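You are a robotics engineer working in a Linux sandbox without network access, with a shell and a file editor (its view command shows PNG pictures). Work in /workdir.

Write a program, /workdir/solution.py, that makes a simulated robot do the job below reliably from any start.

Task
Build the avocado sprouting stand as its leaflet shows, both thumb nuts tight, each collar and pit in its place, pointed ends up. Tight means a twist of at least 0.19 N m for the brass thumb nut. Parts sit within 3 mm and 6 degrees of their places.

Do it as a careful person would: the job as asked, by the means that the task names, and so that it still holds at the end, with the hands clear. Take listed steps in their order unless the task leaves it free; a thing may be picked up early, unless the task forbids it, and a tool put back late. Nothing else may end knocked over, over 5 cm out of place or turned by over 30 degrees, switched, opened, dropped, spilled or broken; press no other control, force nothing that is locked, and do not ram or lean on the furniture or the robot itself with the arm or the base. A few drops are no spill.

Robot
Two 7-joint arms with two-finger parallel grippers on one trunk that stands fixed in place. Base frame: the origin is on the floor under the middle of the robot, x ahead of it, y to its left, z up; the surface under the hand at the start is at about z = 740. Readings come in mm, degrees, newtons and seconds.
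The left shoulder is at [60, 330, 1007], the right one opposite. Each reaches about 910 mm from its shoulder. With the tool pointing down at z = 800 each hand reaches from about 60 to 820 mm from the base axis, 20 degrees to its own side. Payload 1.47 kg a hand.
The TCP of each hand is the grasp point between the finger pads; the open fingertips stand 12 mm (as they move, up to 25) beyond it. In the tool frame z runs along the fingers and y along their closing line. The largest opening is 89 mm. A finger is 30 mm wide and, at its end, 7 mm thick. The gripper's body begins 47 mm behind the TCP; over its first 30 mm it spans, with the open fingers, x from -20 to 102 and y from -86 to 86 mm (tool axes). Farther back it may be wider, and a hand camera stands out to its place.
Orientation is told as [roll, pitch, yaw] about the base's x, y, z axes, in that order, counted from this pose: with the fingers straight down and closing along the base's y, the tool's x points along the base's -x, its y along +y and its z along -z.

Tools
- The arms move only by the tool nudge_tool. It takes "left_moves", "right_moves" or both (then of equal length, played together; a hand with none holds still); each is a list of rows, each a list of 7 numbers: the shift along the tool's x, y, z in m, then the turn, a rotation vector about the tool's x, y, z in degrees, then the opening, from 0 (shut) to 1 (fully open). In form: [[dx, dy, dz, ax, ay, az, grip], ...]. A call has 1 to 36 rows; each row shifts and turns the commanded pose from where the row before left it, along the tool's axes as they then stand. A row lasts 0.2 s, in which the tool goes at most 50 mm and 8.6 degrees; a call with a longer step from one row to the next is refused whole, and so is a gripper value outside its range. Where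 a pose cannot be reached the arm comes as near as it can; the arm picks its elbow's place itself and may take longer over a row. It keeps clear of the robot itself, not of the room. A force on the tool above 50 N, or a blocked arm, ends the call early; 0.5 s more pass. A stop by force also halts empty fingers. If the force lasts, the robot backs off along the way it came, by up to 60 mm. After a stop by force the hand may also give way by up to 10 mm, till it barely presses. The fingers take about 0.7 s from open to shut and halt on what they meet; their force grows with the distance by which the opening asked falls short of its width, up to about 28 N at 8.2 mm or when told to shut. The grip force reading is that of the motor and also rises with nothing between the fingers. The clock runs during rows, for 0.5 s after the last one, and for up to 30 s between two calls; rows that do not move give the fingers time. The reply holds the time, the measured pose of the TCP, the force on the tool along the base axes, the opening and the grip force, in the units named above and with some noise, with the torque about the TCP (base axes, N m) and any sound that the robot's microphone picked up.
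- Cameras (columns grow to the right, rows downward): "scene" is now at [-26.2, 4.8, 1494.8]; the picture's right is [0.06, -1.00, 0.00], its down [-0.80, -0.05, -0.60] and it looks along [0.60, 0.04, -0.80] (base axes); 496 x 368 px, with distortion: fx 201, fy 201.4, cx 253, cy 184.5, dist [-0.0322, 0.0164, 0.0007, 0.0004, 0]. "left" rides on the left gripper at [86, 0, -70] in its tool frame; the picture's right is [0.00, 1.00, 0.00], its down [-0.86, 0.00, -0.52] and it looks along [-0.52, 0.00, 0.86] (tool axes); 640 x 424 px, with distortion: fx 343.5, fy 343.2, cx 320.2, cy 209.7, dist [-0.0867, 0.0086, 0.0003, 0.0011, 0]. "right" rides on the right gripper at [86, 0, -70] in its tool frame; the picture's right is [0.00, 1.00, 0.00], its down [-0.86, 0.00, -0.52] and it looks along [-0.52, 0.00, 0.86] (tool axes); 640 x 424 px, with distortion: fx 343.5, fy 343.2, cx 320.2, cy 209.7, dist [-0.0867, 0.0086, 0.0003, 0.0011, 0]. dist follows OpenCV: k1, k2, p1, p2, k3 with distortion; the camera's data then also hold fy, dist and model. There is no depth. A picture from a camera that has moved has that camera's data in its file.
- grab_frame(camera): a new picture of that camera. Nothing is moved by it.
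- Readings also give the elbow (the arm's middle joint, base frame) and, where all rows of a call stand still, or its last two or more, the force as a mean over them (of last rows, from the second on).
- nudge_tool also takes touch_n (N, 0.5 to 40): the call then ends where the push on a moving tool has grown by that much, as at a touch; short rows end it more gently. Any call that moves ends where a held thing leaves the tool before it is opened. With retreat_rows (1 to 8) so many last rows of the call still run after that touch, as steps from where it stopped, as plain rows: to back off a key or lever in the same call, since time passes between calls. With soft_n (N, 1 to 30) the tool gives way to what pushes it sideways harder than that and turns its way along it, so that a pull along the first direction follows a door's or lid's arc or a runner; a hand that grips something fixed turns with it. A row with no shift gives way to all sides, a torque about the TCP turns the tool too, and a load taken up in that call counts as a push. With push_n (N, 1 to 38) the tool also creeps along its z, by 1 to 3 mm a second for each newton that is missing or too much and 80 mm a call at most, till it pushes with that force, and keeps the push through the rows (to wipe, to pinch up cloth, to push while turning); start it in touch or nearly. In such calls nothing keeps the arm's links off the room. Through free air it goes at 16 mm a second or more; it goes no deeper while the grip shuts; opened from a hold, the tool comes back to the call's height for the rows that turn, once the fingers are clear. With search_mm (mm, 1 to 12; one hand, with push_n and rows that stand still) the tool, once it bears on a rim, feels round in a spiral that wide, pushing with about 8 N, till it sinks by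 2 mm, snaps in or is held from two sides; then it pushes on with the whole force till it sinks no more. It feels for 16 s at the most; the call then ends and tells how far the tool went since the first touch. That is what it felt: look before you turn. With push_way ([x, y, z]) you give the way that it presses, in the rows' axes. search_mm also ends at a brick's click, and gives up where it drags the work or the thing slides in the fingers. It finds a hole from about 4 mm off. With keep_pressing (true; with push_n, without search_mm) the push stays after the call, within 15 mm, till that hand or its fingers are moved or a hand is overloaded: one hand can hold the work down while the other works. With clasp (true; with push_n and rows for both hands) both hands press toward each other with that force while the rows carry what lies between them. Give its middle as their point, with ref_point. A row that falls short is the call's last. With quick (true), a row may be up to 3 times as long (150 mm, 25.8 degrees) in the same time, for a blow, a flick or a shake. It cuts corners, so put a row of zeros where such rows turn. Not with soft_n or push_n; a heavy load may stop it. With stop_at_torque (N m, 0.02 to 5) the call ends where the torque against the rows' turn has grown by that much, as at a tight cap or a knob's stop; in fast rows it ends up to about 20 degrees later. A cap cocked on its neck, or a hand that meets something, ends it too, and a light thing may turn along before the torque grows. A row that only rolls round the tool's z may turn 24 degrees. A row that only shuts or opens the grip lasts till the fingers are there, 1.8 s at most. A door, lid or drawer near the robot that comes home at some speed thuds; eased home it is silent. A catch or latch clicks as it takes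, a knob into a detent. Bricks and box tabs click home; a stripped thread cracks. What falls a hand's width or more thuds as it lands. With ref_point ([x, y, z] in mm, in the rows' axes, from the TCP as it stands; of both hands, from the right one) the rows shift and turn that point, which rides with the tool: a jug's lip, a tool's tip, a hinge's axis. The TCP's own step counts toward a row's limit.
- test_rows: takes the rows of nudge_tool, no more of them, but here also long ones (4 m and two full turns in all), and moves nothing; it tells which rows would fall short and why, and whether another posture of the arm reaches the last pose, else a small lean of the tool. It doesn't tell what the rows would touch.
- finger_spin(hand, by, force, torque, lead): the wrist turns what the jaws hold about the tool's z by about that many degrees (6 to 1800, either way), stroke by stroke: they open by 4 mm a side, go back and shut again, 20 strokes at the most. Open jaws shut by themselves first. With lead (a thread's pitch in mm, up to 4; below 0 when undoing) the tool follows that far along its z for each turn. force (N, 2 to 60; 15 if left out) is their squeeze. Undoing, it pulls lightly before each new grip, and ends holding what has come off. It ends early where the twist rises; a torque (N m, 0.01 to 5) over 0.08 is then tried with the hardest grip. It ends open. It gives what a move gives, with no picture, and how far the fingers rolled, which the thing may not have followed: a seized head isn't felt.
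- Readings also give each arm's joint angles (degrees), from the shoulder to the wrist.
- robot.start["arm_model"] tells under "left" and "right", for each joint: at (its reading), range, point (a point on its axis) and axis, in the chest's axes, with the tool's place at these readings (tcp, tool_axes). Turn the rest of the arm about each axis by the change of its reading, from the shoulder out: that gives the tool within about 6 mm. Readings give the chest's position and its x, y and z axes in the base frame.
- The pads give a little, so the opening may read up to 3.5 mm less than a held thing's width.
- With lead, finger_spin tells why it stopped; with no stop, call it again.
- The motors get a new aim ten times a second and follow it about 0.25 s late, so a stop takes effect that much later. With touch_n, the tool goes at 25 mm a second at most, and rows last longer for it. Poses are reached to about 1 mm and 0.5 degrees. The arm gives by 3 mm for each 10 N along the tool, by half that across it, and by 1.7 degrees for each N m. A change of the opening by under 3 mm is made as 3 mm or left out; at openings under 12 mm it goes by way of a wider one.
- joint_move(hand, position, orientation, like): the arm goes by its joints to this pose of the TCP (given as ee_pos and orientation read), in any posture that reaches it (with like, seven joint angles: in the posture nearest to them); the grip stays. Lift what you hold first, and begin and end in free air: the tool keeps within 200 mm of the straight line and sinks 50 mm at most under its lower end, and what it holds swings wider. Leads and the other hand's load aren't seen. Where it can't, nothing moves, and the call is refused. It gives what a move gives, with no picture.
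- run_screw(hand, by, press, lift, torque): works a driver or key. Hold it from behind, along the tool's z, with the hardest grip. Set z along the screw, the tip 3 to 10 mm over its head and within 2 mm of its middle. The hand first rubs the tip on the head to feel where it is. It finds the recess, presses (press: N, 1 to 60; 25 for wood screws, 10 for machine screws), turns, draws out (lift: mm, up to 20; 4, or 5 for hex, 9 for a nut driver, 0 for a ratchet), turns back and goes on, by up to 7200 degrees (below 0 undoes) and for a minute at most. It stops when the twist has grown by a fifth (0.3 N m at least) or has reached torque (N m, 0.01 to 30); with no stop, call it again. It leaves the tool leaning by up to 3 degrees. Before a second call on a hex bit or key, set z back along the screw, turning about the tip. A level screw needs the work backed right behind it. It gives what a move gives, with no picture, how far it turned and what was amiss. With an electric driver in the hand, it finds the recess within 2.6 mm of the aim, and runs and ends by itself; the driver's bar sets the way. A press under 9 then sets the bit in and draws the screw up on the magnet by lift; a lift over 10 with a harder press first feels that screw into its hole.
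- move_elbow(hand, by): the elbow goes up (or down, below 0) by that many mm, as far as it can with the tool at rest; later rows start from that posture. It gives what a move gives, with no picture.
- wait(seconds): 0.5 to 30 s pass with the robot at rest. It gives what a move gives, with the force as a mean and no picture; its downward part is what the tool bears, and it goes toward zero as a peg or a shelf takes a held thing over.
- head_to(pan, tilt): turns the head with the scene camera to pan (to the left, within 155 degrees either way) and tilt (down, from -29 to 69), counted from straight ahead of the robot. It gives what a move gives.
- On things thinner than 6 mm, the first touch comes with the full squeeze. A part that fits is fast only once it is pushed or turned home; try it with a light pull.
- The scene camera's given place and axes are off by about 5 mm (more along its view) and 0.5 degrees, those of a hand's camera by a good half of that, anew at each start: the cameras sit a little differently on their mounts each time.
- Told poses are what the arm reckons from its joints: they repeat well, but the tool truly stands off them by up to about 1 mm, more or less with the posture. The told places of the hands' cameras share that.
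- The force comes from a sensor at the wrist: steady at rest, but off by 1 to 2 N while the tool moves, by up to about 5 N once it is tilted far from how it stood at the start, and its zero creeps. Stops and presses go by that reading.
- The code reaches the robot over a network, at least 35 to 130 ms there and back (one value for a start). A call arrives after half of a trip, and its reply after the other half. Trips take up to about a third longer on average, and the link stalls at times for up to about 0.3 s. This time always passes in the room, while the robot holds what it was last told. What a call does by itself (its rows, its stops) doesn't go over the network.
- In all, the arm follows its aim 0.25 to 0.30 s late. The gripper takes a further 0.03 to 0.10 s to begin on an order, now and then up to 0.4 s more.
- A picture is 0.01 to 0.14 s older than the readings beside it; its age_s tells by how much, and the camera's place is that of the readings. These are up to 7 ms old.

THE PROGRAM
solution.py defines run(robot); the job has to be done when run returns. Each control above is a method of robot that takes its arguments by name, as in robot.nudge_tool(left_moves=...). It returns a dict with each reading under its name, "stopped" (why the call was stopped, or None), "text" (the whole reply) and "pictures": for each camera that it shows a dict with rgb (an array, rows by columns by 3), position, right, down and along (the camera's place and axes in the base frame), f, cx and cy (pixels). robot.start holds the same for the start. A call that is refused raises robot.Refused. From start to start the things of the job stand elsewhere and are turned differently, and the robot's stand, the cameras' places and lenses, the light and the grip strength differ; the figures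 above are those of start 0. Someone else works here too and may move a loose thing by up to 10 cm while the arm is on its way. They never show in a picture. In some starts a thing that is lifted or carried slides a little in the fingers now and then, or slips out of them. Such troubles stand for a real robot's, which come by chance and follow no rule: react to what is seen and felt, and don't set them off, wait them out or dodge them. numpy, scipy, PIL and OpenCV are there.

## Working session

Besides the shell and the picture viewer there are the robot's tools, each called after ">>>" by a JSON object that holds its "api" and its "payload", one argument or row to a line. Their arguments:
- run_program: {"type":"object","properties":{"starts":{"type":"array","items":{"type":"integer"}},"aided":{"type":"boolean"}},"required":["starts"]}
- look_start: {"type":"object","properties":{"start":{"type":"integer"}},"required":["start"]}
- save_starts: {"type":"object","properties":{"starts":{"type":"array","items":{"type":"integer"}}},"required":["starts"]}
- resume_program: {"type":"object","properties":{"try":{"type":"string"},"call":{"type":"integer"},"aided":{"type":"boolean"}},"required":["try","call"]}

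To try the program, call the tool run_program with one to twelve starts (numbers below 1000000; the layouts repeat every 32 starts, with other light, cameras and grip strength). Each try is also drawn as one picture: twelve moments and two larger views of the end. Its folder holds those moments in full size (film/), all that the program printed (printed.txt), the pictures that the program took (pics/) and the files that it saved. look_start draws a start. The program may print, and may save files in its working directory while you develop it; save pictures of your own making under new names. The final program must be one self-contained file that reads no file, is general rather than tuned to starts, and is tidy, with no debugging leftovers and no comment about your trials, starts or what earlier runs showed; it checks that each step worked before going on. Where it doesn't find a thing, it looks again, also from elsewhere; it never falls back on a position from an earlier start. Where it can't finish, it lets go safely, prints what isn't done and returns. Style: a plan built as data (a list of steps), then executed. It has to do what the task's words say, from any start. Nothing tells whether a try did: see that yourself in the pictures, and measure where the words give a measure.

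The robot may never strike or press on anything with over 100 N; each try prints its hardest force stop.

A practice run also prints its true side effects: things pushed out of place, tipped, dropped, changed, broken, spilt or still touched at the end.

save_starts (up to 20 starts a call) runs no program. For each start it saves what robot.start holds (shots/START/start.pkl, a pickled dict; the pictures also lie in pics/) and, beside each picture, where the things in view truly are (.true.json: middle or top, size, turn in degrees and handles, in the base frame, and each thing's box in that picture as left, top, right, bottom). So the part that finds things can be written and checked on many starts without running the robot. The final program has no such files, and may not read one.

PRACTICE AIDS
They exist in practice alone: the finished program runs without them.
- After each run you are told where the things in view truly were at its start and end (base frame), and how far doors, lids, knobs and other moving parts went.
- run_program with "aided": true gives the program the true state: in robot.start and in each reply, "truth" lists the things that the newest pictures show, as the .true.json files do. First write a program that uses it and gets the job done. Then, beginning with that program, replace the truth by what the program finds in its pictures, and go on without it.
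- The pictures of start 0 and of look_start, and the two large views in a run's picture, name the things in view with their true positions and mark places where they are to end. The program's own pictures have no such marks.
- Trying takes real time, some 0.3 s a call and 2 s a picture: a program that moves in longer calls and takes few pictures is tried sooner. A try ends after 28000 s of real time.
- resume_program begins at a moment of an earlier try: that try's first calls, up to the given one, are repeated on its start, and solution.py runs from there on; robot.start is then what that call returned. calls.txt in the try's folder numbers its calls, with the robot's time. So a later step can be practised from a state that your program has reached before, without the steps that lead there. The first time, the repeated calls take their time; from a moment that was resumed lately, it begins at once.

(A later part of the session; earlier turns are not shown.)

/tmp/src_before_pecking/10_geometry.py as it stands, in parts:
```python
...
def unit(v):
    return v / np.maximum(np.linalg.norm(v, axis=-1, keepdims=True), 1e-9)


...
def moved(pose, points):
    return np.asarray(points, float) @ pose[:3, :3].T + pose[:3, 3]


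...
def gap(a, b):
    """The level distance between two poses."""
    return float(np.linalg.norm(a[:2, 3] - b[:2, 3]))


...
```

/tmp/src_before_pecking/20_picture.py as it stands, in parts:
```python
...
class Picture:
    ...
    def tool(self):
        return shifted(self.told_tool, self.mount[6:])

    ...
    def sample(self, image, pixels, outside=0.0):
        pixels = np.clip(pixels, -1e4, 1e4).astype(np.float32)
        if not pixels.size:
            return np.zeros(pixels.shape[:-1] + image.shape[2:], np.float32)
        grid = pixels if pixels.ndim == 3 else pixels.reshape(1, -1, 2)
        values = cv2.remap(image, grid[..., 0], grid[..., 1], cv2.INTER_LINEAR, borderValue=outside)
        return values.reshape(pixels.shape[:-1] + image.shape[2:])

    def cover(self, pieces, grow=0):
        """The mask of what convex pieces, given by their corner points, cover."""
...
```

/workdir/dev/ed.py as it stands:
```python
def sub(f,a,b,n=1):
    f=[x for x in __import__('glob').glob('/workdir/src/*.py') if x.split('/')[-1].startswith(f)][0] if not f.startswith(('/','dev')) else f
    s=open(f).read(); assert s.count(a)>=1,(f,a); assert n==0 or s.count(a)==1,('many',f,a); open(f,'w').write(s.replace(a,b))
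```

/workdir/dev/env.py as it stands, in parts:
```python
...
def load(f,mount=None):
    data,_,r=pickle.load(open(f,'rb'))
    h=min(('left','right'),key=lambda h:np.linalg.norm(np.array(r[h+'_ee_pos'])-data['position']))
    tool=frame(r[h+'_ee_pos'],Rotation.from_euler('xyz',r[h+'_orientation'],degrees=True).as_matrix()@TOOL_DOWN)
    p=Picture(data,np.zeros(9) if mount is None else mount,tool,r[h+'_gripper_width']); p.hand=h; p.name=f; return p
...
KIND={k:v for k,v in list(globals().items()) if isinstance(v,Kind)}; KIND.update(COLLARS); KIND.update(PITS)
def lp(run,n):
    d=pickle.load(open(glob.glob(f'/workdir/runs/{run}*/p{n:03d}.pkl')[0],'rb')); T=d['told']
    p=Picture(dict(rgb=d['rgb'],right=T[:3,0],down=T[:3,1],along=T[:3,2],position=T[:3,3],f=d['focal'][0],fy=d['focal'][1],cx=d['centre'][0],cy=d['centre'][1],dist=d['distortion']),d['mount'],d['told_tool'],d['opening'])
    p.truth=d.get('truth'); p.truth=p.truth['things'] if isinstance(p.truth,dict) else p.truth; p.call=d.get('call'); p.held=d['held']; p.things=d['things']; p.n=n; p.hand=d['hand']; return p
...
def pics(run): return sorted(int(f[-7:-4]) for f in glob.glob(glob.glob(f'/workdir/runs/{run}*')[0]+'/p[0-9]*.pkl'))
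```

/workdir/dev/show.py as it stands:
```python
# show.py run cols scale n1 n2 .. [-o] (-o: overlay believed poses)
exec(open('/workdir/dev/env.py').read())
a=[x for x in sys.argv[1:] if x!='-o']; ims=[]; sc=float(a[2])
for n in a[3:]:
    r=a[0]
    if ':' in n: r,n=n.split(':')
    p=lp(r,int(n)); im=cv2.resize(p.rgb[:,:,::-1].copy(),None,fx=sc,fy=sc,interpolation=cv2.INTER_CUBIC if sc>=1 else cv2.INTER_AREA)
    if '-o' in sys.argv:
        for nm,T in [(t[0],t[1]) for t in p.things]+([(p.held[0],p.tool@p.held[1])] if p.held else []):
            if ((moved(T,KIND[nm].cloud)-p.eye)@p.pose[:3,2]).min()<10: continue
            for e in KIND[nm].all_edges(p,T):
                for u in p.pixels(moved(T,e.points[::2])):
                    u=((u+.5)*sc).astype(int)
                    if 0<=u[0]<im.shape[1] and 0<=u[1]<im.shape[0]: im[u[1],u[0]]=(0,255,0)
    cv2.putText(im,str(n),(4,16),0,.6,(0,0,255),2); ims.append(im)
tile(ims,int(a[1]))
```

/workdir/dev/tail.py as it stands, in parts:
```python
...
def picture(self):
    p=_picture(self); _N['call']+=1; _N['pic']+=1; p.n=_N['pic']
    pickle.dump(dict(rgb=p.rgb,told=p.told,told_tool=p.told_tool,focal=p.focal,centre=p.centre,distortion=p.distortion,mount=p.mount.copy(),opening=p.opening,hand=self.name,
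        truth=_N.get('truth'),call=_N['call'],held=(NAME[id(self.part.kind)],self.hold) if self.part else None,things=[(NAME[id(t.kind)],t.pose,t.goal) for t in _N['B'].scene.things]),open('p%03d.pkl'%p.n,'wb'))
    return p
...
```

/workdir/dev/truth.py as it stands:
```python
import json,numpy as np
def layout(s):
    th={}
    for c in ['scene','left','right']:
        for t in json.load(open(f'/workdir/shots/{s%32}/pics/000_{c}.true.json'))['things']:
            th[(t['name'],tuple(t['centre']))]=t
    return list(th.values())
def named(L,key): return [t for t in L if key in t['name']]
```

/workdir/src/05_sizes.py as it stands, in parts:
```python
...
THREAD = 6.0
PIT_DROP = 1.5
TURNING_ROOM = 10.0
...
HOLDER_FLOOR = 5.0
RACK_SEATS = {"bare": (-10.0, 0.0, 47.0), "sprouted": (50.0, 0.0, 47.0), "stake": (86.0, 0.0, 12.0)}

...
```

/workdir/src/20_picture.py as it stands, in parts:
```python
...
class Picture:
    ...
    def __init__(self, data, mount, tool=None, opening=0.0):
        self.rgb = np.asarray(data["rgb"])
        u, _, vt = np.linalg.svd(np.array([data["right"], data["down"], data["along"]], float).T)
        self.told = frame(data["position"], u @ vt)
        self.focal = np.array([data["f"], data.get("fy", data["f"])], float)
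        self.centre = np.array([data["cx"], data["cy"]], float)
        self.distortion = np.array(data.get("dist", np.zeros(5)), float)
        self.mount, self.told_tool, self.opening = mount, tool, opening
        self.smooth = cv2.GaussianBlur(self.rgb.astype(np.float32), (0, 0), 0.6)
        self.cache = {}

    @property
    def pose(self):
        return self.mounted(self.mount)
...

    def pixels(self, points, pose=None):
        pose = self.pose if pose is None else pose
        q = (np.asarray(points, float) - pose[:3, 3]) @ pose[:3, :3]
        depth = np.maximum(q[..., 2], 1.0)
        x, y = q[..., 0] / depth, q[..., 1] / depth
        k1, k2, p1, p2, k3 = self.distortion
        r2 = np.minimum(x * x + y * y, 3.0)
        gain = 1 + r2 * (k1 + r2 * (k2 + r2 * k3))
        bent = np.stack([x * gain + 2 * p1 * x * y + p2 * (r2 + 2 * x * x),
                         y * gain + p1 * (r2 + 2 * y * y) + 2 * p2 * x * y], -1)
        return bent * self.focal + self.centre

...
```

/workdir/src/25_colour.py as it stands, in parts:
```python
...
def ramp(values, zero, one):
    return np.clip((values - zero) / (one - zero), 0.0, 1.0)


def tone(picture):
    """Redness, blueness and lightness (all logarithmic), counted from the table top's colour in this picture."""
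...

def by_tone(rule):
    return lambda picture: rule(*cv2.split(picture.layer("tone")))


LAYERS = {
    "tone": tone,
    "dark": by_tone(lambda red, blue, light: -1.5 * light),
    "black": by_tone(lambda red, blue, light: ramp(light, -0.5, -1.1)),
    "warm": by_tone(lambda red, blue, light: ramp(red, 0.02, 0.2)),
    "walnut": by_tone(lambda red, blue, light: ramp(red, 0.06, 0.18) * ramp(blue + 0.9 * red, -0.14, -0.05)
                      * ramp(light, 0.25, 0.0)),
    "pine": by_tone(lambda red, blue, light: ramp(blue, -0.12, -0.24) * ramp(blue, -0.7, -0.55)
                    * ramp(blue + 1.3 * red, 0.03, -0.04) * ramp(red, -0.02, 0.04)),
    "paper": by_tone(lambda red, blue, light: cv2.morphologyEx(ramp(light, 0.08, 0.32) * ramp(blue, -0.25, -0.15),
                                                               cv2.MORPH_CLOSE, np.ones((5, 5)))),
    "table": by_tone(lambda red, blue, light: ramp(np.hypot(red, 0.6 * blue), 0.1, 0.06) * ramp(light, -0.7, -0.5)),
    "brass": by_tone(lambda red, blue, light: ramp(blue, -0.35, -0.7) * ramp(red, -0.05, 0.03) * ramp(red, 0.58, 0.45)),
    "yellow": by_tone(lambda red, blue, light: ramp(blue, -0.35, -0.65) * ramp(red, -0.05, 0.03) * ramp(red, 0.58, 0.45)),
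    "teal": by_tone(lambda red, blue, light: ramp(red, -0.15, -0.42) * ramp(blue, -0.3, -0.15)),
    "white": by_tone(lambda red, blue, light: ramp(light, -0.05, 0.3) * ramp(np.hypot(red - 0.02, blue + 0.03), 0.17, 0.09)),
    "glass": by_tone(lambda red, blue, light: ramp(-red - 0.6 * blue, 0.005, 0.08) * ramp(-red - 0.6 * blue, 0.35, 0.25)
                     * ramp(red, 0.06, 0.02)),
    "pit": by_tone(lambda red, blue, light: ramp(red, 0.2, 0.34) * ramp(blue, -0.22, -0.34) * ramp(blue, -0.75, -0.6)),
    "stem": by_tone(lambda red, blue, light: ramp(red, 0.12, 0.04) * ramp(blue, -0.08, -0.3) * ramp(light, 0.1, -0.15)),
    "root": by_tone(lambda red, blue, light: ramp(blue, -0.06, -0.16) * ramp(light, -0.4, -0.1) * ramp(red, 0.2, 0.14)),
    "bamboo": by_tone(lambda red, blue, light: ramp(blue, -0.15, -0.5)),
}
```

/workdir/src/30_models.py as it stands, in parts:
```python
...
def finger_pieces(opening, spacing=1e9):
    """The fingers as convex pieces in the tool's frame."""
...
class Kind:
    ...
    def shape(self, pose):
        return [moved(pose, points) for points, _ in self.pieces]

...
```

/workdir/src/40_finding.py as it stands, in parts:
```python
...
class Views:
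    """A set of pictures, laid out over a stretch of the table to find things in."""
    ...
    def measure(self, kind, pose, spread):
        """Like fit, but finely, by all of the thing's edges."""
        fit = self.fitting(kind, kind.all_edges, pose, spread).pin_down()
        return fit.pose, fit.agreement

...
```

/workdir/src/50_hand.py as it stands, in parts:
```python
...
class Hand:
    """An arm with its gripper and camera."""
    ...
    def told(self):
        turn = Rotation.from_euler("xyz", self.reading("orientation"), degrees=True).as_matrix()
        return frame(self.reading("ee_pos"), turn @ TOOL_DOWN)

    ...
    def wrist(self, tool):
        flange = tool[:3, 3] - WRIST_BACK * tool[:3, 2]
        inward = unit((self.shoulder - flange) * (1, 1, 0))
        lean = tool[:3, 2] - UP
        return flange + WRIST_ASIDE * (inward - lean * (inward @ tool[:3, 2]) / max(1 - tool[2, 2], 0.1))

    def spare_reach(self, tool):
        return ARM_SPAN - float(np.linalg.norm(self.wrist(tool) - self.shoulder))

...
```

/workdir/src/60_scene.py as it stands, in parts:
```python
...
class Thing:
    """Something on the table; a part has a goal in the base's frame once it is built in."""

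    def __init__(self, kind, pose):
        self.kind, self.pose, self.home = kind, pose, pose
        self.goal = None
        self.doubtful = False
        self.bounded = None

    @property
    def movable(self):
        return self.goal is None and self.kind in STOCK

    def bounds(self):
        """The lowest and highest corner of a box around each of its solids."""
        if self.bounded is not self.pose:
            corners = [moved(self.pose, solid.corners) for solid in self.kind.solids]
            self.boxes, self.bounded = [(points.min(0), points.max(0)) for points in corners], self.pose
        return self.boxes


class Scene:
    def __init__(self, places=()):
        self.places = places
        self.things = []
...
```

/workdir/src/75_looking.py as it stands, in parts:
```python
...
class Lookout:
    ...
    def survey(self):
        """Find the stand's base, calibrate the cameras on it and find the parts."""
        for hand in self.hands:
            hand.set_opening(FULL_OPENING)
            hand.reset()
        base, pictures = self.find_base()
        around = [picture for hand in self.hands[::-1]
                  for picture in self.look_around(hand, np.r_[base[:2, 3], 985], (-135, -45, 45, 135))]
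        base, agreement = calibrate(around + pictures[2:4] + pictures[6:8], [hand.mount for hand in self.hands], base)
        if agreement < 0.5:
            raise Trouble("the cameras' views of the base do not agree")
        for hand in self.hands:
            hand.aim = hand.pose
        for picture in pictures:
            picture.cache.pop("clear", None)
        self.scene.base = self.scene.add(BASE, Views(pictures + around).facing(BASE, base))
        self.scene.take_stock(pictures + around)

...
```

```bash
cd /workdir && awk '/^STEP 8/{f=1} /^STEP 9/{f=0} f' runs/018_start101/log.txt | cut -c1-200 | head -70
```

```text
STEP 8 the white collar t858.8 cpu 128
  MOVE white [ 824.7 -295.2  740.3] right final=True to [630.8  79.3 848. ] cost 8 [-165.   20.   -0.] c4 [-147.   20.   -0.] c3
  #284 t865 l nudge_ n20  p[ 339.1  469.9 1068.8] a[-159.7   15.     0.4] F[-0.4 -0.8 -0.1] w68.5  q[-25 -46  -2 142   1  69  -7]
  #285 t869 r nudge_ n18  p[ 825.6 -294.6  824.8] a[-165.    19.8    0.4] F[ 0.8  0.2 -1.6] w78.0  q[  2  56  -1  61   7  43 -17]
    study white p[95] ag1.55 at[ 825.6 -295.4  740.3] d[ 0.9 -0.2  0. ] r[-0.  0.  0.]
  #287 t871 r nudge_ n1  p[ 826.6 -294.3  809.5] a[-165.    20.    -0.1] F[ 1.2  0.  -1. ] w78.0  
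  #288 t873 r nudge_ n1 {'touch_n': 6} p[ 833.7 -295.8  788.5] a[-164.9   21.5    0.6] F[ 1.2  0.3 -1. ] w78.0  
    study white p[96] ag1.38 at[ 825.7 -295.3  740.3] d[0.1 0.1 0. ] r[-0.  0.  0.]
  #290 t875 r nudge_ n2  p[ 834.  -295.2  788.5] a[-164.8   21.7    0.9] F[ 0.9  0.5 -0.9] w46.0  
  #291 t877 r nudge_ n2  p[ 834.2 -295.2  789.8] a[-164.7   22.     0.8] F[ 1.1  0.5 -1. ] w78.0  
TROUBLE the fingers did not close on the part
  #292 t879 r nudge_ n3  p[ 827.6 -295.1  824.4] a[-164.8   20.1    0.1] F[ 1.   0.4 -1. ] w78.0  
  #293 t883 r nudge_ n18  p[ 340.1 -469.7 1070.3] a[159.9  15.    0.1] F[ 0.7  0.5 -0.5] w78.0  q[-11 -47 -12 141  -9  70   2]
  #294 t885 l nudge_ n5  p[ 372.3  389.4 1045. ] a[180.   31.   -0.2] F[-0.7 -0.9 -0.1] w88.8  
  #296 t889 l nudge_ n9  p[ 661.5  390.4 1046.8] a[179.9  31.1  -0.1] F[-0.4 -0.4  0. ] w88.8  q[-10   4   4 112   6  34 -10]
  #298 t893 l nudge_ n9  p[ 611.8  110.2 1045. ] a[179.9  31.1  -0.1] F[-0.4 -0.7  0. ] w88.8  q[  7   3  19 111 -22  39  39]
  #300 t895 l nudge_ n7  p[ 372.2  110.1 1045.8] a[179.9  31.2  -0.1] F[-0.8 -0.5 -0.1] w88.8  
  #302 t899 l nudge_ n11  p[ 340.3  469.2 1069.3] a[-160.1   14.7   -0. ] F[-0.6 -0.9  0.2] w88.8  q[  1 -49 -19 141 -17  72  10]
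  #303 t901 r nudge_ n5  p[ 372.8 -389.7 1045.5] a[180.   31.   -0.2] F[ 1.   0.9 -0.9] w88.8  
  #305 t905 r nudge_ n9  p[ 662.1 -390.3 1046. ] a[179.9  31.   -0.2] F[ 1.   0.8 -1.2] w88.8  q[  8   4 -15 112   8  34 -12]
  #307 t909 r nudge_ n9  p[ 612.2 -109.7 1045. ] a[179.9  30.8  -0.2] F[ 1.1  1.  -1.2] w88.8  q[ 24   3   1 111 -20  39  38]
  #309 t912 r nudge_ n7  p[ 372.4 -110.7 1045.5] a[-179.9   31.2    0.1] F[ 1.1  1.  -1.2] w88.8  
STOCK [('LEAFLET', 811, -3, 740), ('BASE', 634, 1, 740), ('HOLDER', 539, 222, 740), ('RACK', 677, -293, 740), ('bare', 678, -283, 788), ('sprouted', 674, -343, 788), ('STAKE', 671, -379, 752), ('yello
  #311 t918 r nudge_ n19  p[ 758.8 -297.   849.8] a[82.7  0.   0.1] F[ 0.  -0.1 -0.1] w88.8  q[ 4 57 -4 50  3 73 99]
  #313 t922 r nudge_ n15  p[ 759.3 -297.7  822.6] a[-177.5    0.4    0.1] F[0.2 0.3 1.2] w88.8  q[ -3  58  11  54 -10  69   4]
  #315 t927 r nudge_ n15  p[ 756.4 -298.   846.5] a[-77.5  -0.1   0. ] F[-0.3  0.   0. ] w88.8  q[ -9  58  26  52 -23  74 -91]
    study white p[105, 106, 107] ag1.59 at[ 825.9 -295.   741.1] d[0.4 0.3 0.7] r[ 0.1  0.  -0. ]
    study white p[105, 106, 107] ag0.36 at[ 825.5 -297.6  759. ] d[ 0.1 -2.3  0.7] r[ 0.3  0.2 -0. ]
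    study white p[105, 106, 107] ag1.59 at[ 825.9 -295.   741.1] d[0. 0. 0.] r[0. 0. 0.]
    study white p[105, 106, 107] ag1.58 at[ 825.8 -295.   741.1] d[-0.  0.  0.] r[ 0.   0.2 -0. ]
    study white p[105, 106, 107] ag0.00 at[630.8  79.3 848. ] d[0. 0. 0.] r[0. 0. 0.]
    study white p[105, 106, 107] ag0.00 at[630.8  79.3 866. ] d[0. 0. 0.] r[0. 0. 0.]
    study white p[105, 106, 107] ag0.00 at[630.8  79.3 848. ] d[0. 0. 0.] r[0. 0. 0.]
    study white p[105, 106, 107] ag0.00 at[630.8  79.3 848. ] d[0. 0. 0.] r[0. 0. 0.]
    study white p[105, 106, 107] ag1.59 at[ 825.8 -295.   741.1] d[0.  0.  0.1] r[ 0.1  0.1 -0. ]
    study white p[105, 106, 107] ag0.41 at[ 829.1 -292.6  759.7] d[3.3 2.4 0.7] r[-0.1 -0.2 -0. ]
    study white p[105, 106, 107] ag1.59 at[ 825.8 -295.   741.1] d[-0.  0.  0.] r[ 0. -0. -0.]
    study white p[105, 106, 107] ag1.58 at[ 825.8 -295.   741.1] d[-0.  0.  0.] r[ 0.   0.1 -0. ]
    study white p[105, 106, 107] ag1.67 at[ 787.8 -196.6  857. ] d[ 1.  -0.1  0.1] r[ 0.2 -0.   0.1]
    study white p[105, 106, 107] ag0.96 at[ 789.  -222.6  857.1] d[ 2.7 -0.2  0. ] r[ 0.3 -0.   0. ]
    study white p[105, 106, 107] ag1.98 at[ 789.5 -196.6  857. ] d[ 1.7 -0.   0. ] r[ 0. -0. -0.]
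    study white p[105, 106, 107] ag1.98 at[ 789.3 -196.6  857.7] d[ 1.4 -0.   0.8] r[ 0. -0. -0.]
EXAMINED white True [ 789.5 -196.6  857. ] [-0. -1.  0.] TRUE t0 [825.0, -295.0, 749.0]
  MOVE white [ 789.5 -196.6  857. ] right final=True to [630.8  79.3 848. ] cost 35 [ 92. -34. -11.] c13 [-127.   55.   -0.] c22
  #317 t942 r nudge_ n28  p[ 785.6 -219.4  923.8] a[ 92.1 -34.4 -10.1] F[2.4 0.5 0.3] w78.0  q[-7 53 12 54 28 67 78]
    study white p[108] ag0.24 at[ 785.  -195.6  857.1] d[-4.6  1.1  0.1] r[-0.   0.   0.2]
TROUBLE the part is not where it was seen
  #319 t946 r nudge_ n16  p[ 339.6 -470.8 1067.9] a[160.2  15.   -0.1] F[ 0.1  0.5 -0.5] w78.0  q[-17 -46  -8 142  -5  69  -2]
  #320 t950 l nudge_ n7  p[ 452.6  280.9 1045.7] a[179.9  31.1  -0. ] F[-0.9 -0.9  0.4] w88.8  
  #322 t953 l nudge_ n9  p[ 742.8  280.6 1044.5] a[180.  31.   0.] F[-0.9 -0.7 -0.1] w88.8  q[ 13  19 -10  92   1  38   4]
  #324 t956 l nudge_ n9  p[ 692.    -0.3 1045.6] a[179.9  31.   -0.1] F[-1.1 -1.1 -0.1] w88.8  q[ 38  28  -8  77 -15  49  39]
  #326 t960 l nudge_ n7  p[ 452.6   -0.1 1045. ] a[-180.    31.1   -0.1] F[-0.8 -0.7  0.1] w88.8  
  #328 t964 l nudge_ n13  p[ 339.8  470.2 1068.7] a[-160.2   14.7    0.4] F[-0.8 -0.7  0.1] w88.8  q[ 32 -62 -35 139 -37  84  29]
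  #329 t966 r nudge_ n7  p[ 452.7 -280.2 1044.9] a[-179.8   30.8    0.1] F[ 1.3  0.9 -1.1] w88.8  
  #331 t969 r nudge_ n9  p[ 743.6 -279.8 1046.4] a[-179.9   30.7    0.1] F[ 1.3  1.1 -0.8] w88.8  q[ -6  20  12  91 -10  40  11]
  #333 t972 r nudge_ n9  p[ 692.3   -0.3 1047.2] a[180.   31.2   0.1] F[ 1.3  0.8 -1.1] w88.8  q[ 23  28  12  76 -28  52  45]
  #335 t975 r nudge_ n7  p[ 451.    -0.5 1045.1] a[-180.    31.1   -0.1] F[ 1.   1.  -1.2] w88.8  
STOCK [('LEAFLET', 811, -3, 740), ('BASE', 634, 1, 740), ('HOLDER', 539, 222, 740), ('RACK', 677, -293, 740), ('bare', 678, -283, 788), ('sprouted', 674, -343, 788), ('STAKE', 671, -379, 752), ('yello
  #337 t981 r nudge_ n19  p[ 758.7 -298.4  847.4] a[82.5  0.   0. ] F[-0.2  0.1 -0.4] w88.8  q[  2  56   0  51   0  72 100]
  #339 t986 r nudge_ n15  p[ 758.7 -298.   818.8] a[-177.4    0.2   -0.1] F[0.1 0.2 0. ] w88.8  q[ -5  58  15  54 -13  69   5]
  #341 t991 r nudge_ n15  p[ 759.1 -298.3  848.9] a[-77.4  -0.1   0.1] F[ 0.   0.  -0.3] w88.8  q[-11  60  31  50 -28  76 -90]
    study white p[117, 118, 119] ag1.68 at[ 825.8 -295.3  741.1] d[0.6 0.1 1.1] r[-0. -0. -0.]
    study white p[117, 118, 119] ag0.23 at[ 826.  -295.2  757.8] d[ 0.8  0.3 -0.2] r[-0.  -0.2 -0. ]
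    study white p[117, 118, 119] ag1.68 at[ 825.8 -295.3  741.1] d[-0. -0.  0.] r[0. 0. 0.]
    study white p[117, 118, 119] ag1.66 at[ 825.8 -295.3  741.1] d[-0. -0.  0.] r[-0.  0.  0.]
    study white p[117, 118, 119] ag0.00 at[630.8  79.3 848. ] d[0. 0. 0.] r[0. 0. 0.]
    study white p[117, 118, 119] ag0.00 at[630.8  79.3 866. ] d[0. 0. 0.] r[0. 0. 0.]
    study white p[117, 118, 119] ag0.00 at[630.8  79.3 848. ] d[0. 0. 0.] r[0. 0. 0.]
    study white p[117, 118, 119] ag0.00 at[630.8  79.3 848. ] d[0. 0. 0.] r[0. 0. 0.]
    study white p[117, 118, 119] ag1.68 at[ 825.8 -295.3  741.1] d[0.  0.  0.1] r[-0.  0.  0.]
```

```bash
cd /workdir && sed -n 287,292p runs/018_start101/calls.txt | cut -c1-400; python - <<'E'
exec(open('/workdir/dev/env.py').read())
s=pickle.load(open('shots/5/start.pkl','rb'))
for j in s['arm_model']['right']['joints'] if isinstance(s['arm_model']['right'],dict) and 'joints' in s['arm_model']['right'] else [s['arm_model']['right']]: print(j)
E
awk '/^STEP 8/{f=1} /^STEP 9/{f=0} f' runs/018_start101/log.txt | grep -v study | cut -c1-200 | tail -n +52 | head -24
```

```text
287 870.9 s nudge_tool
288 873.3 s nudge_tool
289 873.5 s grab_frame
290 875.2 s nudge_tool
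291 876.9 s nudge_tool
292 878.8 s nudge_tool
{'at': [66.43, -30.46, -51.58, 123.14, -23.98, 77.99, -155.74], 'range': [[-175.0, 175.0], [-116.0, 118.0], [-175.0, 175.0], [-3.0, 181.0], [-175.0, 175.0], [-95.0, 178.0], [-175.0, 175.0]], 'point': [[60.0, -330.0, 0.0], [60.0, -330.0, 0.0], [0.6, -466.2, 252.6], [49.6, -456.8, 269.1], [381.2, -341.5, 267.3], [381.2, -341.5, 267.3], [450.5, -310.2, 170.4]], 'axis': [[0.0, 0.0, 1.0], [-0.9166, 0.3998, 0.0], [-0.2027, -0.4647, 0.862], [-0.2996, 0.8675, 0.3972], [0.8915, 0.4029, -0.2074], [-0.4119, 0.9112, -0.0003], [0.0007, 0.0, -1.0]], 'slides': [False, False, False, False, False, False, False], 'tcp': [450.7, -310.2, 20.6], 'tool_axes': [[-1.0, -0.0011, -0.0007], [-0.0011, 1.0, 0.0], [0.0007, 0.0, -1.0]]}
  #351 t1018 l nudge_ n9  p[ 702.1  329.8 1045.7] a[-179.9   30.9    0. ] F[-1.2 -1.   0.1] w88.8  q[ 123  -22 -115  102  -33   41   21]
  #353 t1021 l nudge_ n9  p[ 411.4  329.8 1045.1] a[-179.9   31.1    0. ] F[-1.1 -1.   0.1] w88.8  q[ 40 -59 -30 153 -42  56  33]
  #354 t1023 l joint_ n0  p[ 412.3  330.  1046.3] a[179.6  30.9  -0.2] F[-1.  -0.8  0.2] w88.8  
  #355 t1027 l nudge_ n11  p[ 653.7   52.4 1046.1] a[-179.6   31.2    0.3] F[-1.  -0.7  0. ] w88.8  q[  2  17  31  95 -33  47  48]
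  #357 t1030 l nudge_ n7  p[ 412.6   50.2 1045.7] a[-179.7   31.1   -0.1] F[-1.  -1.2  0.1] w88.8  
  #359 t1034 l nudge_ n13  p[ 340.5  469.  1070. ] a[-160.1   15.     0.1] F[-1.1 -1.  -0.1] w88.8  q[ -2 -48 -17 141 -15  71   8]
  #360 t1036 r nudge_ n5  p[ 412.1 -330.7 1046.8] a[-179.9   31.2   -0. ] F[ 0.6  0.9 -0.4] w88.8  
  #362 t1039 r nudge_ n9  p[ 702.9 -329.8 1045.5] a[-179.9   31.     0.1] F[ 1.5  1.3 -1.6] w88.8  q[-21  11  23 103  -8  36   5]
  #364 t1042 r nudge_ n9  p[ 653.2  -51.  1044.8] a[180.   31.    0.1] F[ 1.9  0.8 -0.8] w88.8  q[  4  17  30  94 -33  47  48]
  #366 t1045 r nudge_ n7  p[ 412.7  -50.  1045.2] a[-179.9   31.    -0. ] F[ 1.3  1.2 -0.7] w88.8  
STOCK [('LEAFLET', 811, -3, 740), ('BASE', 634, 1, 740), ('HOLDER', 539, 222, 740), ('RACK', 677, -293, 740), ('bare', 678, -283, 788), ('sprouted', 674, -343, 788), ('STAKE', 671, -379, 752), ('yello
  #368 t1051 r nudge_ n19  p[ 758.  -298.8  848.7] a[82.8 -0.1 -0. ] F[ 0.1  0.  -0.3] w88.8  q[ -6  57  18  51 -16  74 106]
  #370 t1056 r nudge_ n15  p[ 757.7 -298.1  817.8] a[-177.6   -0.1    0.2] F[ 0.3 -0.1 -0.3] w88.8  q[-12  62  32  52 -29  72  12]
  #372 t1061 r nudge_ n15  p[ 758.2 -297.8  848.2] a[-77.5   0.1   0.2] F[0.  0.2 0.2] w88.8  q[-16  63  45  50 -40  78 -86]
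EXAMINED white True [ 793.4 -196.7  857. ] [-0. -1.  0.] TRUE t0 [825.0, -295.0, 749.0]
  MOVE white [ 793.4 -196.7  857. ] right final=True to [630.8  79.3 848. ] cost 35 [ 92. -34. -11.] c13 [-127.   55.   -0.] c22
  #374 t1075 r nudge_ n28  p[ 789.9 -220.   925. ] a[ 92.5 -34.4 -10.4] F[2.4 0.4 0.4] w78.0  q[-15  57  31  51  10  66  85]
TROUBLE the part is not where it was seen
  #376 t1080 r nudge_ n16  p[ 339.4 -469.2 1069.7] a[159.8  15.   -0.2] F[ 0.1  0.1 -0.1] w78.0  q[-40 -46   8 142  10  70 -16]
  #377 t1082 l nudge_ n7  p[ 322.9  289.3 1046. ] a[-179.9   31.1   -0.1] F[-1.  -0.7  0.3] w88.8  
  #379 t1085 l nudge_ n9  p[ 612.6  289.5 1044.6] a[-179.8   31.    -0.1] F[-0.9 -0.7  0.5] w88.8  q[ 10  -6  -5 123  -6  32   9]
  #381 t1089 l nudge_ n9  p[ 562.4   11.1 1046.1] a[-179.9   31.     0.1] F[-0.7 -1.2  0.3] w88.8  q[ 23   5  15 107 -28  46  54]
  #383 t1092 l nudge_ n7  p[ 321.8   10.2 1046.5] a[180.   31.1   0.1] F[-0.8 -0.9  0.2] w88.8  
  #385 t1097 l nudge_ n13  p[ 340.1  469.1 1069.2] a[-160.    15.1    0.2] F[-1.  -1.   0.1] w88.8  q[ 20 -56 -30 140 -29  77  22]
```

```bash
cd /workdir && python dev/show.py 018_start101 2 1 95 96 196 225 -o
```

```text
(no output)
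```

View /workdir/pics/m.png

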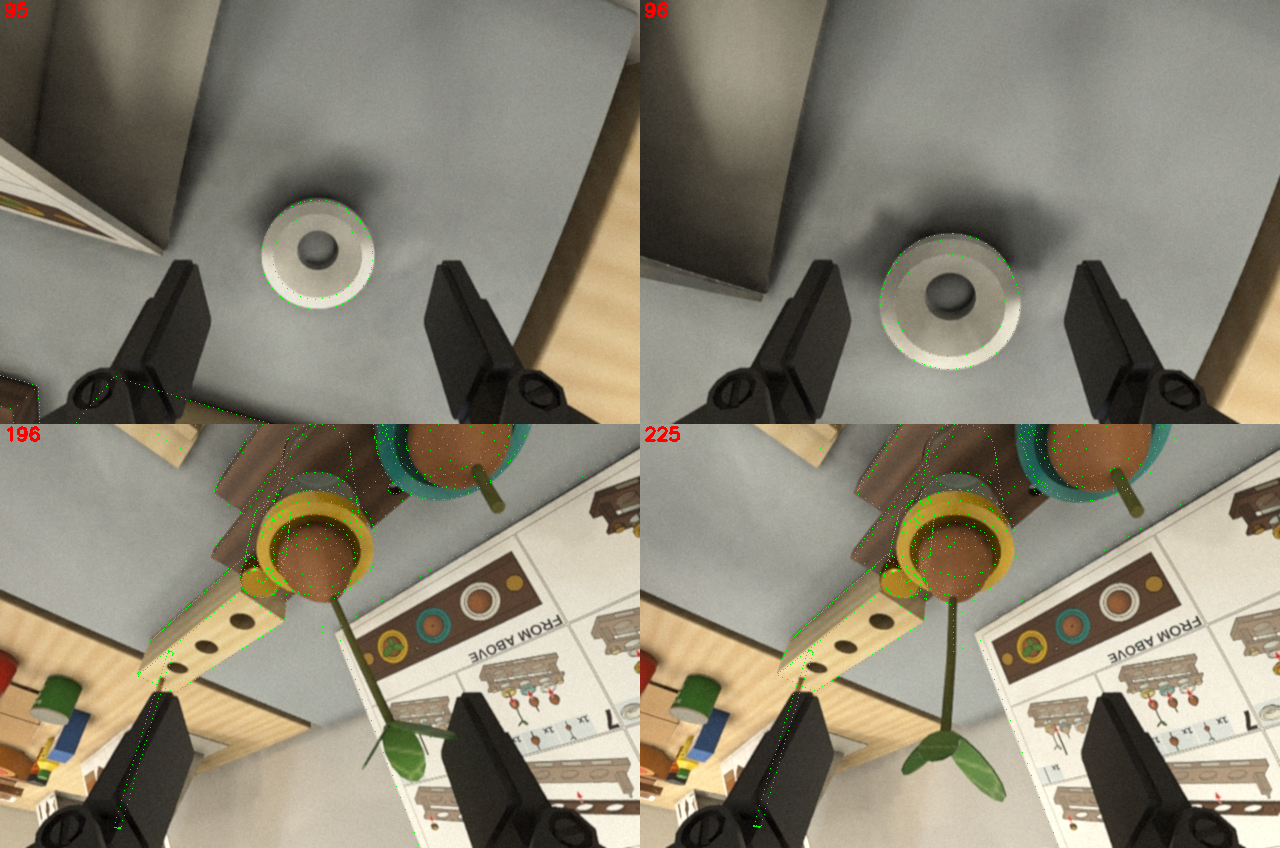

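```bash
cd /workdir && python - <<'E'
exec(open('/workdir/dev/env.py').read())
class L: reply=pickle.load(open('shots/5/start.pkl','rb'))
h=Hand(L,'right',-1)
for n in (95,96):
    p=lp('018_start101',n); print(p.tool[:3,3],h.wrist(p.tool),h.spare_reach(p.tool),[(t['name'],t['centre'],t['tilt']) for t in p.truth if 'stake' in t['name']])
E
ls runs/018_start101/film; awk '/^STEP 4/{f=1} /^STEP 5/{f=0} f' runs/018_start101/log.txt | cut -c1-180 | grep -B14 -A2 TROUBLE | head -40;  grep -B12 "slipped" runs/018_start101/log.txt | cut -c1-180; grep -B8 "met something" runs/018_start101/log.txt | cut -c1-220
```

```text
[ 825.72 -294.64  825.31] [ 672.39 -315.29 1032.07] 35.81579698937253 []
[ 833.68 -295.89  788.25] [ 674.68 -317.31  990.6 ] 33.875404824384304 []
00_0s.png
01_40s.png
02_97s.png
03_140s.png
04_249s.png
05_464s.png
06_799s.png
07_1102s.png
08_1362s.png
09_1598s.png
10_1967s.png
11_2153s.png
STEP 4 the thumb nut at the IN LEAF end t469.5 cpu 117
  MOVE NUT [576.9 343.3 740. ] left final=False to [400. -40. 740.] cost 25 [180.  -0.  -0.] c0 [135.   0.   0.] c0
  #163 t473 l nudge_ n9  p[577.3 343.6 822.7] a[-180.    -0.2    0.1] F[-0.3 -0.3 -0.1] w46.0  q[  0  20  -2 116   1  44  -2]
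    study NUT p[58] ag1.57 at[576.3 343.  740. ] d[-0.7 -0.3  0. ] r[0. 0. 0.]
  #165 t475 l nudge_ n1  p[576.9 343.3 808.8] a[179.9   0.1   0.1] F[-0.7 -0.3 -0.2] w46.0  
  #166 t477 l nudge_ n1 {'touch_n': 6} p[576.2 343.7 768.5] a[179.9   0.    0.1] F[-0.2 -0.2 -0.2] w46.0  
    study NUT p[59] ag0.05 at[576.2 341.6 740. ] d[-0.  -1.3 -0. ] r[-0. -0. -0.]
  #168 t479 l nudge_ n2  p[576.2 343.7 768.1] a[179.9   0.    0.1] F[-0.3  0.2  0.1] w14.0  
  #169 t481 l nudge_ n2  p[576.2 343.7 768.1] a[179.9   0.    0.1] F[-0.7 -0.2 -0.2] w46.0  
TROUBLE the fingers did not close on the part
  #170 t482 l nudge_ n3  p[576.  343.3 823.4] a[179.9   0.1  -0. ] F[-0.5 -0.3 -0.1] w46.0  
  #171 t486 l nudge_ n12  p[ 431.9  439.5 1045.1] a[179.9  31.   -0.4] F[-0.5 -0.5 -0.1] w88.8  q[ -6 -41 -13 150   1  40 -19]
    study leafy p[31, 32, 33] ag1.82 at[388.3 309.7 758.6] d[-0.  -0.  -0.1] r[ 0.1 -0.1 -0. ]
EXAMINED leafy True [388.3 309.7 758.7] [ 0.7  0.7 -0.1] TRUE t93 [418.0, 337.0, 756.0]
  MOVE RAIL [ 457.9 -187.2  741.3] left final=True to [634.1   2.1 820. ] cost 3 [108.   0.  -0.] c1 [93. -0.  0.] c2
  #94 t187 l nudge_ n15  p[ 459.  -187.4  818.3] a[107.8   0.1  -0.2] F[-0.5  0.  -0.5] w82.0  q[ 35  48  25  76 -22  61  -8]
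    study RAIL p[34] ag1.96 at[ 458.1 -188.   740.6] d[ 0.1 -0.8 -0.7] r[-0.1  0.1 -0.1]
  #96 t189 l nudge_ n1  p[ 458.1 -188.1  802.4] a[107.8   0.2  -0.2] F[-0.4  0.1 -0.1] w82.0  
  #97 t192 l nudge_ n1 {'touch_n': 6} p[ 457.9 -187.6  762.8] a[107.8   0.1  -0.2] F[-0.6 -0.1 -0.3] w82.0  
    study RAIL p[35] ag1.82 at[ 457.9 -187.5  740.4] d[-0.2  0.5 -0.2] r[ 0.1 -0.1 -0. ]
  #99 t194 l nudge_ n2  p[ 458.3 -187.8  763. ] a[107.8   0.2  -0.2] F[-0.5 -0.3 -0.1] w60.0  
    hold p36 (1.5, 0.05, 0.05) ag0.89 [-0.1  0.  -0.   0.  -0.   0. ]
    hold p36 (0.05, 5, 3) ag0.89 [ 0.  0. -0.  0. -0. -0.]
  #101 t196 l nudge_ n3  p[ 458.2 -187.4  789.6] a[107.8   0.2  -0.2] F[-0.3 -0.1 -0.2] w43.5 STOP row 3: the held thing left the tool 
TROUBLE the part slipped out of the fingers
    study white p[117, 118, 119] ag1.10 at[ 771.4 -197.   857. ] d[-0. -0.  0.] r[ 0. -0.  0.]
    study white p[117, 118, 119] ag1.11 at[ 771.4 -197.   857. ] d[ 0.  0. -0.] r[ 0. -0. -0.]
EXAMINED white True [ 825.8 -295.3  741.1] [0. 0. 1.] TRUE t0 [825.0, -295.0, 749.0]
  MOVE white [ 825.8 -295.3  741.1] right final=True to [630.8  79.3 848. ] cost 8 [-165.   20.    0.] c5 [-147.   20.   -0.] c3
  #343 t1002 r nudge_ n13  p[ 826.4 -294.6  825.1] a[-164.9   19.9    0.1] F[ 1.2  0.5 -1.3] w78.0  q[ -8  58  18  60 -14  44  -8]
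    study white p[120] ag1.61 at[ 825.7 -295.5  741.1] d[-0.1 -0.2  0. ] r[-0.  0. -0.]
  #345 t1004 r nudge_ n1  p[ 825.8 -294.9  808.8] a[-164.9   19.9    0.1] F[ 1.   0.4 -0.6] w78.0  
  #346 t1006 r nudge_ n1 {'touch_n': 6} p[ 826.7 -295.7  784.7] a[-164.9   19.9    0.1] F[ 0.7  0.7 -0.8] w78.0 STOP row 1: the arm was blocked (forearm on something outside) 
TROUBLE the fingers met something on the way down
```

View /workdir/runs/018_start101/film/08_1362s.png

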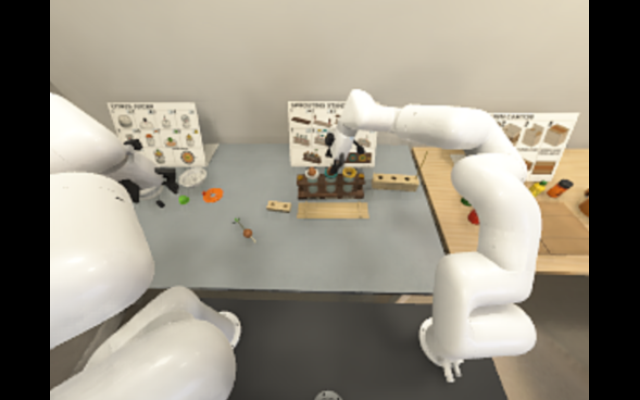

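```bash
cd /workdir && cat dev/truth.py; python - <<'E'
exec(open('/workdir/dev/env.py').read())
import collections
C=collections.defaultdict(list)
for s in range(32):
    for f in glob.glob(f'shots/{s}/pics/*.true.json')[:3]:
        th=json.load(open(f)); th=th['things'] if isinstance(th,dict) else th
        for t in th:
            if t['name'].split()[0] in('bare','sprouted','bamboo'): C[t['name']].append((t['centre'][2],t.get('tilt'),tuple(t.get('size',()))))
for k,v in C.items(): print(k,collections.Counter(v))
# multi-view z in the rack, and in the collar
for r in ('018_start97','018_start98','018_start101','018_start104','018_start107'):
    last=lp(r,20); P=[lp(r,n) for n in range(1,17)]
    for p in P: p.mount=lp(r,20 if p.hand==last.hand else [n for n in range(17,90) if lp(r,n).hand==p.hand][0]).mount
    out=[]
    for name in ('bare','sprouted'):
        T=[t[1] for t in last.things if t[0]==name][0]
        ns=[n for n in pics(r)[60:170] if (lambda d:not d['held'] and [1 for t in d['things'] if t[0]==name and gap(t[1],T)<5] and np.linalg.norm(d['told'][:3,3]-T[:3,3])<260)(pickle.load(open(f'runs/{r}/p{n:03d}.pkl','rb')))]
        Q=[lp(r,n) for n in ns[-3:]]
        a,ag=Views(P).measure(KIND[name],T,(2,2,3,.02,.02,.02))
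        out.append(f"{name} believed {T[2,3]-740:.1f} survey {a[2,3]-740:.1f} ({ag:.2f})")
        for q in Q:
            b,bg=Views([q]).measure(KIND[name],T,(3,3,3,.02,.02,.02)); out.append(f"p{q.n} {b[2,3]-740:.1f}")
    print(r,*out)
E
grep -h "^SITS \(bare\|sprouted\) True" runs/018_start*/log.txt | cut -c1-100 | head -30 | awk '{print $2,$5,$6,$7,$8}' | tr '\n' ';'
```

```text
import json,numpy as np
def layout(s):
    th={}
    for c in ['scene','left','right']:
        for t in json.load(open(f'/workdir/shots/{s%32}/pics/000_{c}.true.json'))['things']:
            th[(t['name'],tuple(t['centre']))]=t
    return list(th.values())
def named(L,key): return [t for t in L if key in t['name']]
bare avocado pit Counter({(809.0, 0, (35.0, 35.0, 43.0)): 96})
sprouted avocado pit Counter({(807.0, 0, (35.0, 35.0, 91.0)): 96})
bamboo stake Counter({(852.0, 0, (6.0, 6.0, 200.0)): 96})
018_start97 bare believed 47.6 survey 47.7 (0.90) p83 47.6 p87 47.9 p88 48.1 sprouted believed 47.7 survey 47.9 (0.84) p88 47.7 p93 47.6 p94 47.9
018_start98 bare believed 48.3 survey 48.9 (0.90) p76 48.3 p80 47.7 p81 47.9 sprouted believed 48.2 survey 49.0 (0.94) p81 48.2 p86 48.2 p87 48.1
018_start101 bare believed 47.6 survey 47.8 (0.91) p155 47.6 p159 46.9 p160 47.5 sprouted believed 47.5 survey 47.7 (0.84) p160 47.1 p165 47.6 p166 47.9
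018_start104 bare believed 47.5 survey 47.7 (0.91) p70 47.5 p79 47.3 p80 47.9 sprouted believed 47.2 survey 47.2 (0.79) p80 47.2 p94 47.5 p95 47.9
018_start107 bare believed 47.2 survey 47.4 (0.93) p72 47.2 p76 48.1 p77 48.6 sprouted believed 47.2 survey 47.4 (0.90) p77 47.2 p88 47.8 p89 48.4
bare [ 0.8 -0.3 0.9];sprouted [ 0. -0.4 0.5];bare [ 0.7 -0.2 1.;sprouted [-0.1 0.3 0.8] tilt;bare [1. 0.3 0.6] tilt;sprouted [-0.3 -1. 1. ];bare [0.8 0.6 0.6] tilt;sprouted [-0.2 -0.3 0.5] tilt;bare [-0.7 -0.5 0.6] tilt;sprouted [1.4 2.2 0.5] tilt;bare [-0.9 -0.6 0.6] tilt;sprouted [1.4 2.1 0.7] tilt;bare [0.6 0.5 0.5] tilt;sprouted [0.5 0.6 0.6] tilt;bare [0.6 0.4 0.3] tilt;sprouted [0.6 1.7 0.3] tilt;bare [ 0.9 -0.7 0.6];sprouted [0.6 1.1 0.4] tilt;
```

```bash
cd /workdir
cat dev/ed.py; python - <<'E'
exec(open('dev/ed.py').read())
# sizes
sub('05','PIT_DROP = 1.5','PIT_DROP = 0.8')
sub('05','{"bare": (-10.0, 0.0, 47.0), "sprouted": (50.0, 0.0, 47.0)','{"bare": (-10.0, 0.0, 48.0), "sprouted": (50.0, 0.0, 48.0)')
# memory
sub('20','''        self.cache = {}

    @property
    def pose''','''        self.layers = {}

    @property
    def pose''')
sub('20','''    @property
    def clear(self):
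        """1 where neither the fingers nor the picture's border are in the way."""
        if "clear" not in self.cache:
            mask = np.zeros(self.rgb.shape[:2], np.float32)
            mask[3:-3, 3:-3] = 1
            mask[self.cover([moved(self.tool, p) for p in finger_pieces(self.opening)], 4)] = 0
            self.cache["clear"] = mask
        return self.cache["clear"]

    def layer(self, name):
        if name not in self.cache:
            self.cache[name] = LAYERS[name](self).astype(np.float32)
        return self.cache[name]
''','''    @functools.cached_property
    def clear(self):
        """1 where neither the fingers nor the picture's border are in the way."""
        mask = np.zeros(self.rgb.shape[:2], np.float32)
        mask[3:-3, 3:-3] = 1
        mask[self.cover([moved(self.tool, p) for p in finger_pieces(self.opening)], 4)] = 0
        return mask

    @functools.cached_property
    def tones(self):
        return cv2.split(tone(self).astype(np.float32))

    def layer(self, name):
        """How much each pixel looks like one of the colours. The last few are kept."""
        if name not in self.layers:
            self.layers = dict([*list(self.layers.items())[-2:], (name, LAYERS[name](*self.tones).astype(np.float32))])
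        return self.layers[name]

    def recalibrated(self):
        vars(self).pop("clear", None)
''')
sub('20','''    def pixels(self, points, pose=None):''','''    @property
    def flat(self):
        """Whether it looks so nearly level that it cannot tell how far off a thing is."""
        return self.told[2, 2] > -0.6

    def pixels(self, points, pose=None):''')
sub('35','picture.cache.pop("clear", None)','picture.recalibrated()')
sub('75','picture.cache.pop("clear", None)','picture.recalibrated()')
import re,glob
f=glob.glob('src/25*')[0]; s=open(f).read()
s=s.replace('''def by_tone(rule):
    return lambda picture: rule(*cv2.split(picture.layer("tone")))


''','').replace('    "tone": tone,\n','')
i=s.index('LAYERS = {')
s=s[:i]+'''LAYERS = {
    "dark": lambda red, blue, light: -1.5 * light,
    "black": lambda red, blue, light: ramp(light, -0.5, -1.1),
    "walnut": lambda red, blue, light: ramp(red, 0.06, 0.18) * ramp(blue + 0.9 * red, -0.14, -0.05) * ramp(light, 0.25, 0.0),
    "pine": lambda red, blue, light: (ramp(blue, -0.12, -0.24) * ramp(blue, -0.7, -0.55) * ramp(blue + 1.3 * red, 0.03, -0.04)
                                      * ramp(red, -0.02, 0.04)),
    "paper": lambda red, blue, light: cv2.morphologyEx(ramp(light, 0.08, 0.32) * ramp(blue, -0.25, -0.15),
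                                                       cv2.MORPH_CLOSE, np.ones((5, 5))),
    "table": lambda red, blue, light: ramp(np.hypot(red, 0.6 * blue), 0.1, 0.06) * ramp(light, -0.7, -0.5),
    "brass": lambda red, blue, light: ramp(blue, -0.35, -0.7) * ramp(red, -0.05, 0.03) * ramp(red, 0.58, 0.45),
    "yellow": lambda red, blue, light: ramp(blue, -0.35, -0.65) * ramp(red, -0.05, 0.03) * ramp(red, 0.58, 0.45),
    "teal": lambda red, blue, light: ramp(red, -0.15, -0.42) * ramp(blue, -0.3, -0.15),
    "white": lambda red, blue, light: ramp(light, -0.05, 0.3) * ramp(np.hypot(red - 0.02, blue + 0.03), 0.17, 0.09),
    "glass": lambda red, blue, light: (ramp(-red - 0.6 * blue, 0.005, 0.08) * ramp(-red - 0.6 * blue, 0.35, 0.25)
                                       * ramp(red, 0.06, 0.02)),
    "pit": lambda red, blue, light: ramp(red, 0.2, 0.34) * ramp(blue, -0.22, -0.34) * ramp(blue, -0.75, -0.6),
    "stem": lambda red, blue, light: ramp(red, 0.12, 0.04) * ramp(blue, -0.08, -0.3) * ramp(light, 0.1, -0.15),
    "root": lambda red, blue, light: ramp(blue, -0.06, -0.16) * ramp(light, -0.4, -0.1) * ramp(red, 0.2, 0.14),
    "bamboo": lambda red, blue, light: ramp(blue, -0.15, -0.5),
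    "straw": lambda red, blue, light: np.exp(light) * (1 - np.exp(blue)),
}
'''
open(f,'w').write(s)
E
grep -n '"warm"\|cache\b' src/*.py
cat > dev/t_tip.py <<'E'
exec(open('/workdir/dev/env.py').read())
cases=[('012_start2',203),('018_start101',229),('018_start104',181),('018_start107',133),('018_start97',133),('018_start98',125),('018_start98',126),('018_start98',127)]
for r,n in cases:
    p=lp(r,n); hold=p.held[1]; T=p.tool@hold
    ahead=unit((p.eye-T[:3,3])*(1,1,0)); s=np.arange(-24,16,2.)
    b=p.sample(p.layer('straw'),p.pixels(T[:3,3]+s[:,None]*ahead))
    print(r,n,(100*b).round().astype(int))
E
python dev/t_tip.py
```

```text
def sub(f,a,b,n=1):
    f=[x for x in __import__('glob').glob('/workdir/src/*.py') if x.split('/')[-1].startswith(f)][0] if not f.startswith(('/','dev')) else f
    s=open(f).read(); assert s.count(a)>=1,(f,a); assert n==0 or s.count(a)==1,('many',f,a); open(f,'w').write(s.replace(a,b))
src/30_models.py:26:@functools.lru_cache(maxsize=None)
src/70_planning.py:35:@functools.lru_cache(maxsize=None)
012_start2 203 [26 26 25 25 23 22 22 23 23 23 21 19 18 11  7  7  6  6  6  7]
018_start101 229 [26 25 25 25 24 23 23 23 22 21 21 18 19 16 11  7  5  6  8  7]
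018_start104 181 [27 24 26 26 25 25 26 24 23 23 23 23 23 22 20 14  7  5  5  7]
018_start107 133 [25 25 25 25 25 25 24 24 23 23 21 20 18 11  6  6  6  7  7  7]
018_start97 133 [23 23 23 23 23 21 21 20 19 19 18 18 16 11  7  5  5  6  6  6]
018_start98 125 [26 25 25 25 24 24 24 23 23 22 22 19 16 10  7  6  6  6  7  7]
018_start98 126 [24 25 25 25 24 23 23 22 22 16  9  6  4  4  6  6  7  6  7  7]
018_start98 127 [24 24 24 24 22 21 14  8  8  8  7  7  5  5  7  6  6  6  7  8]
```

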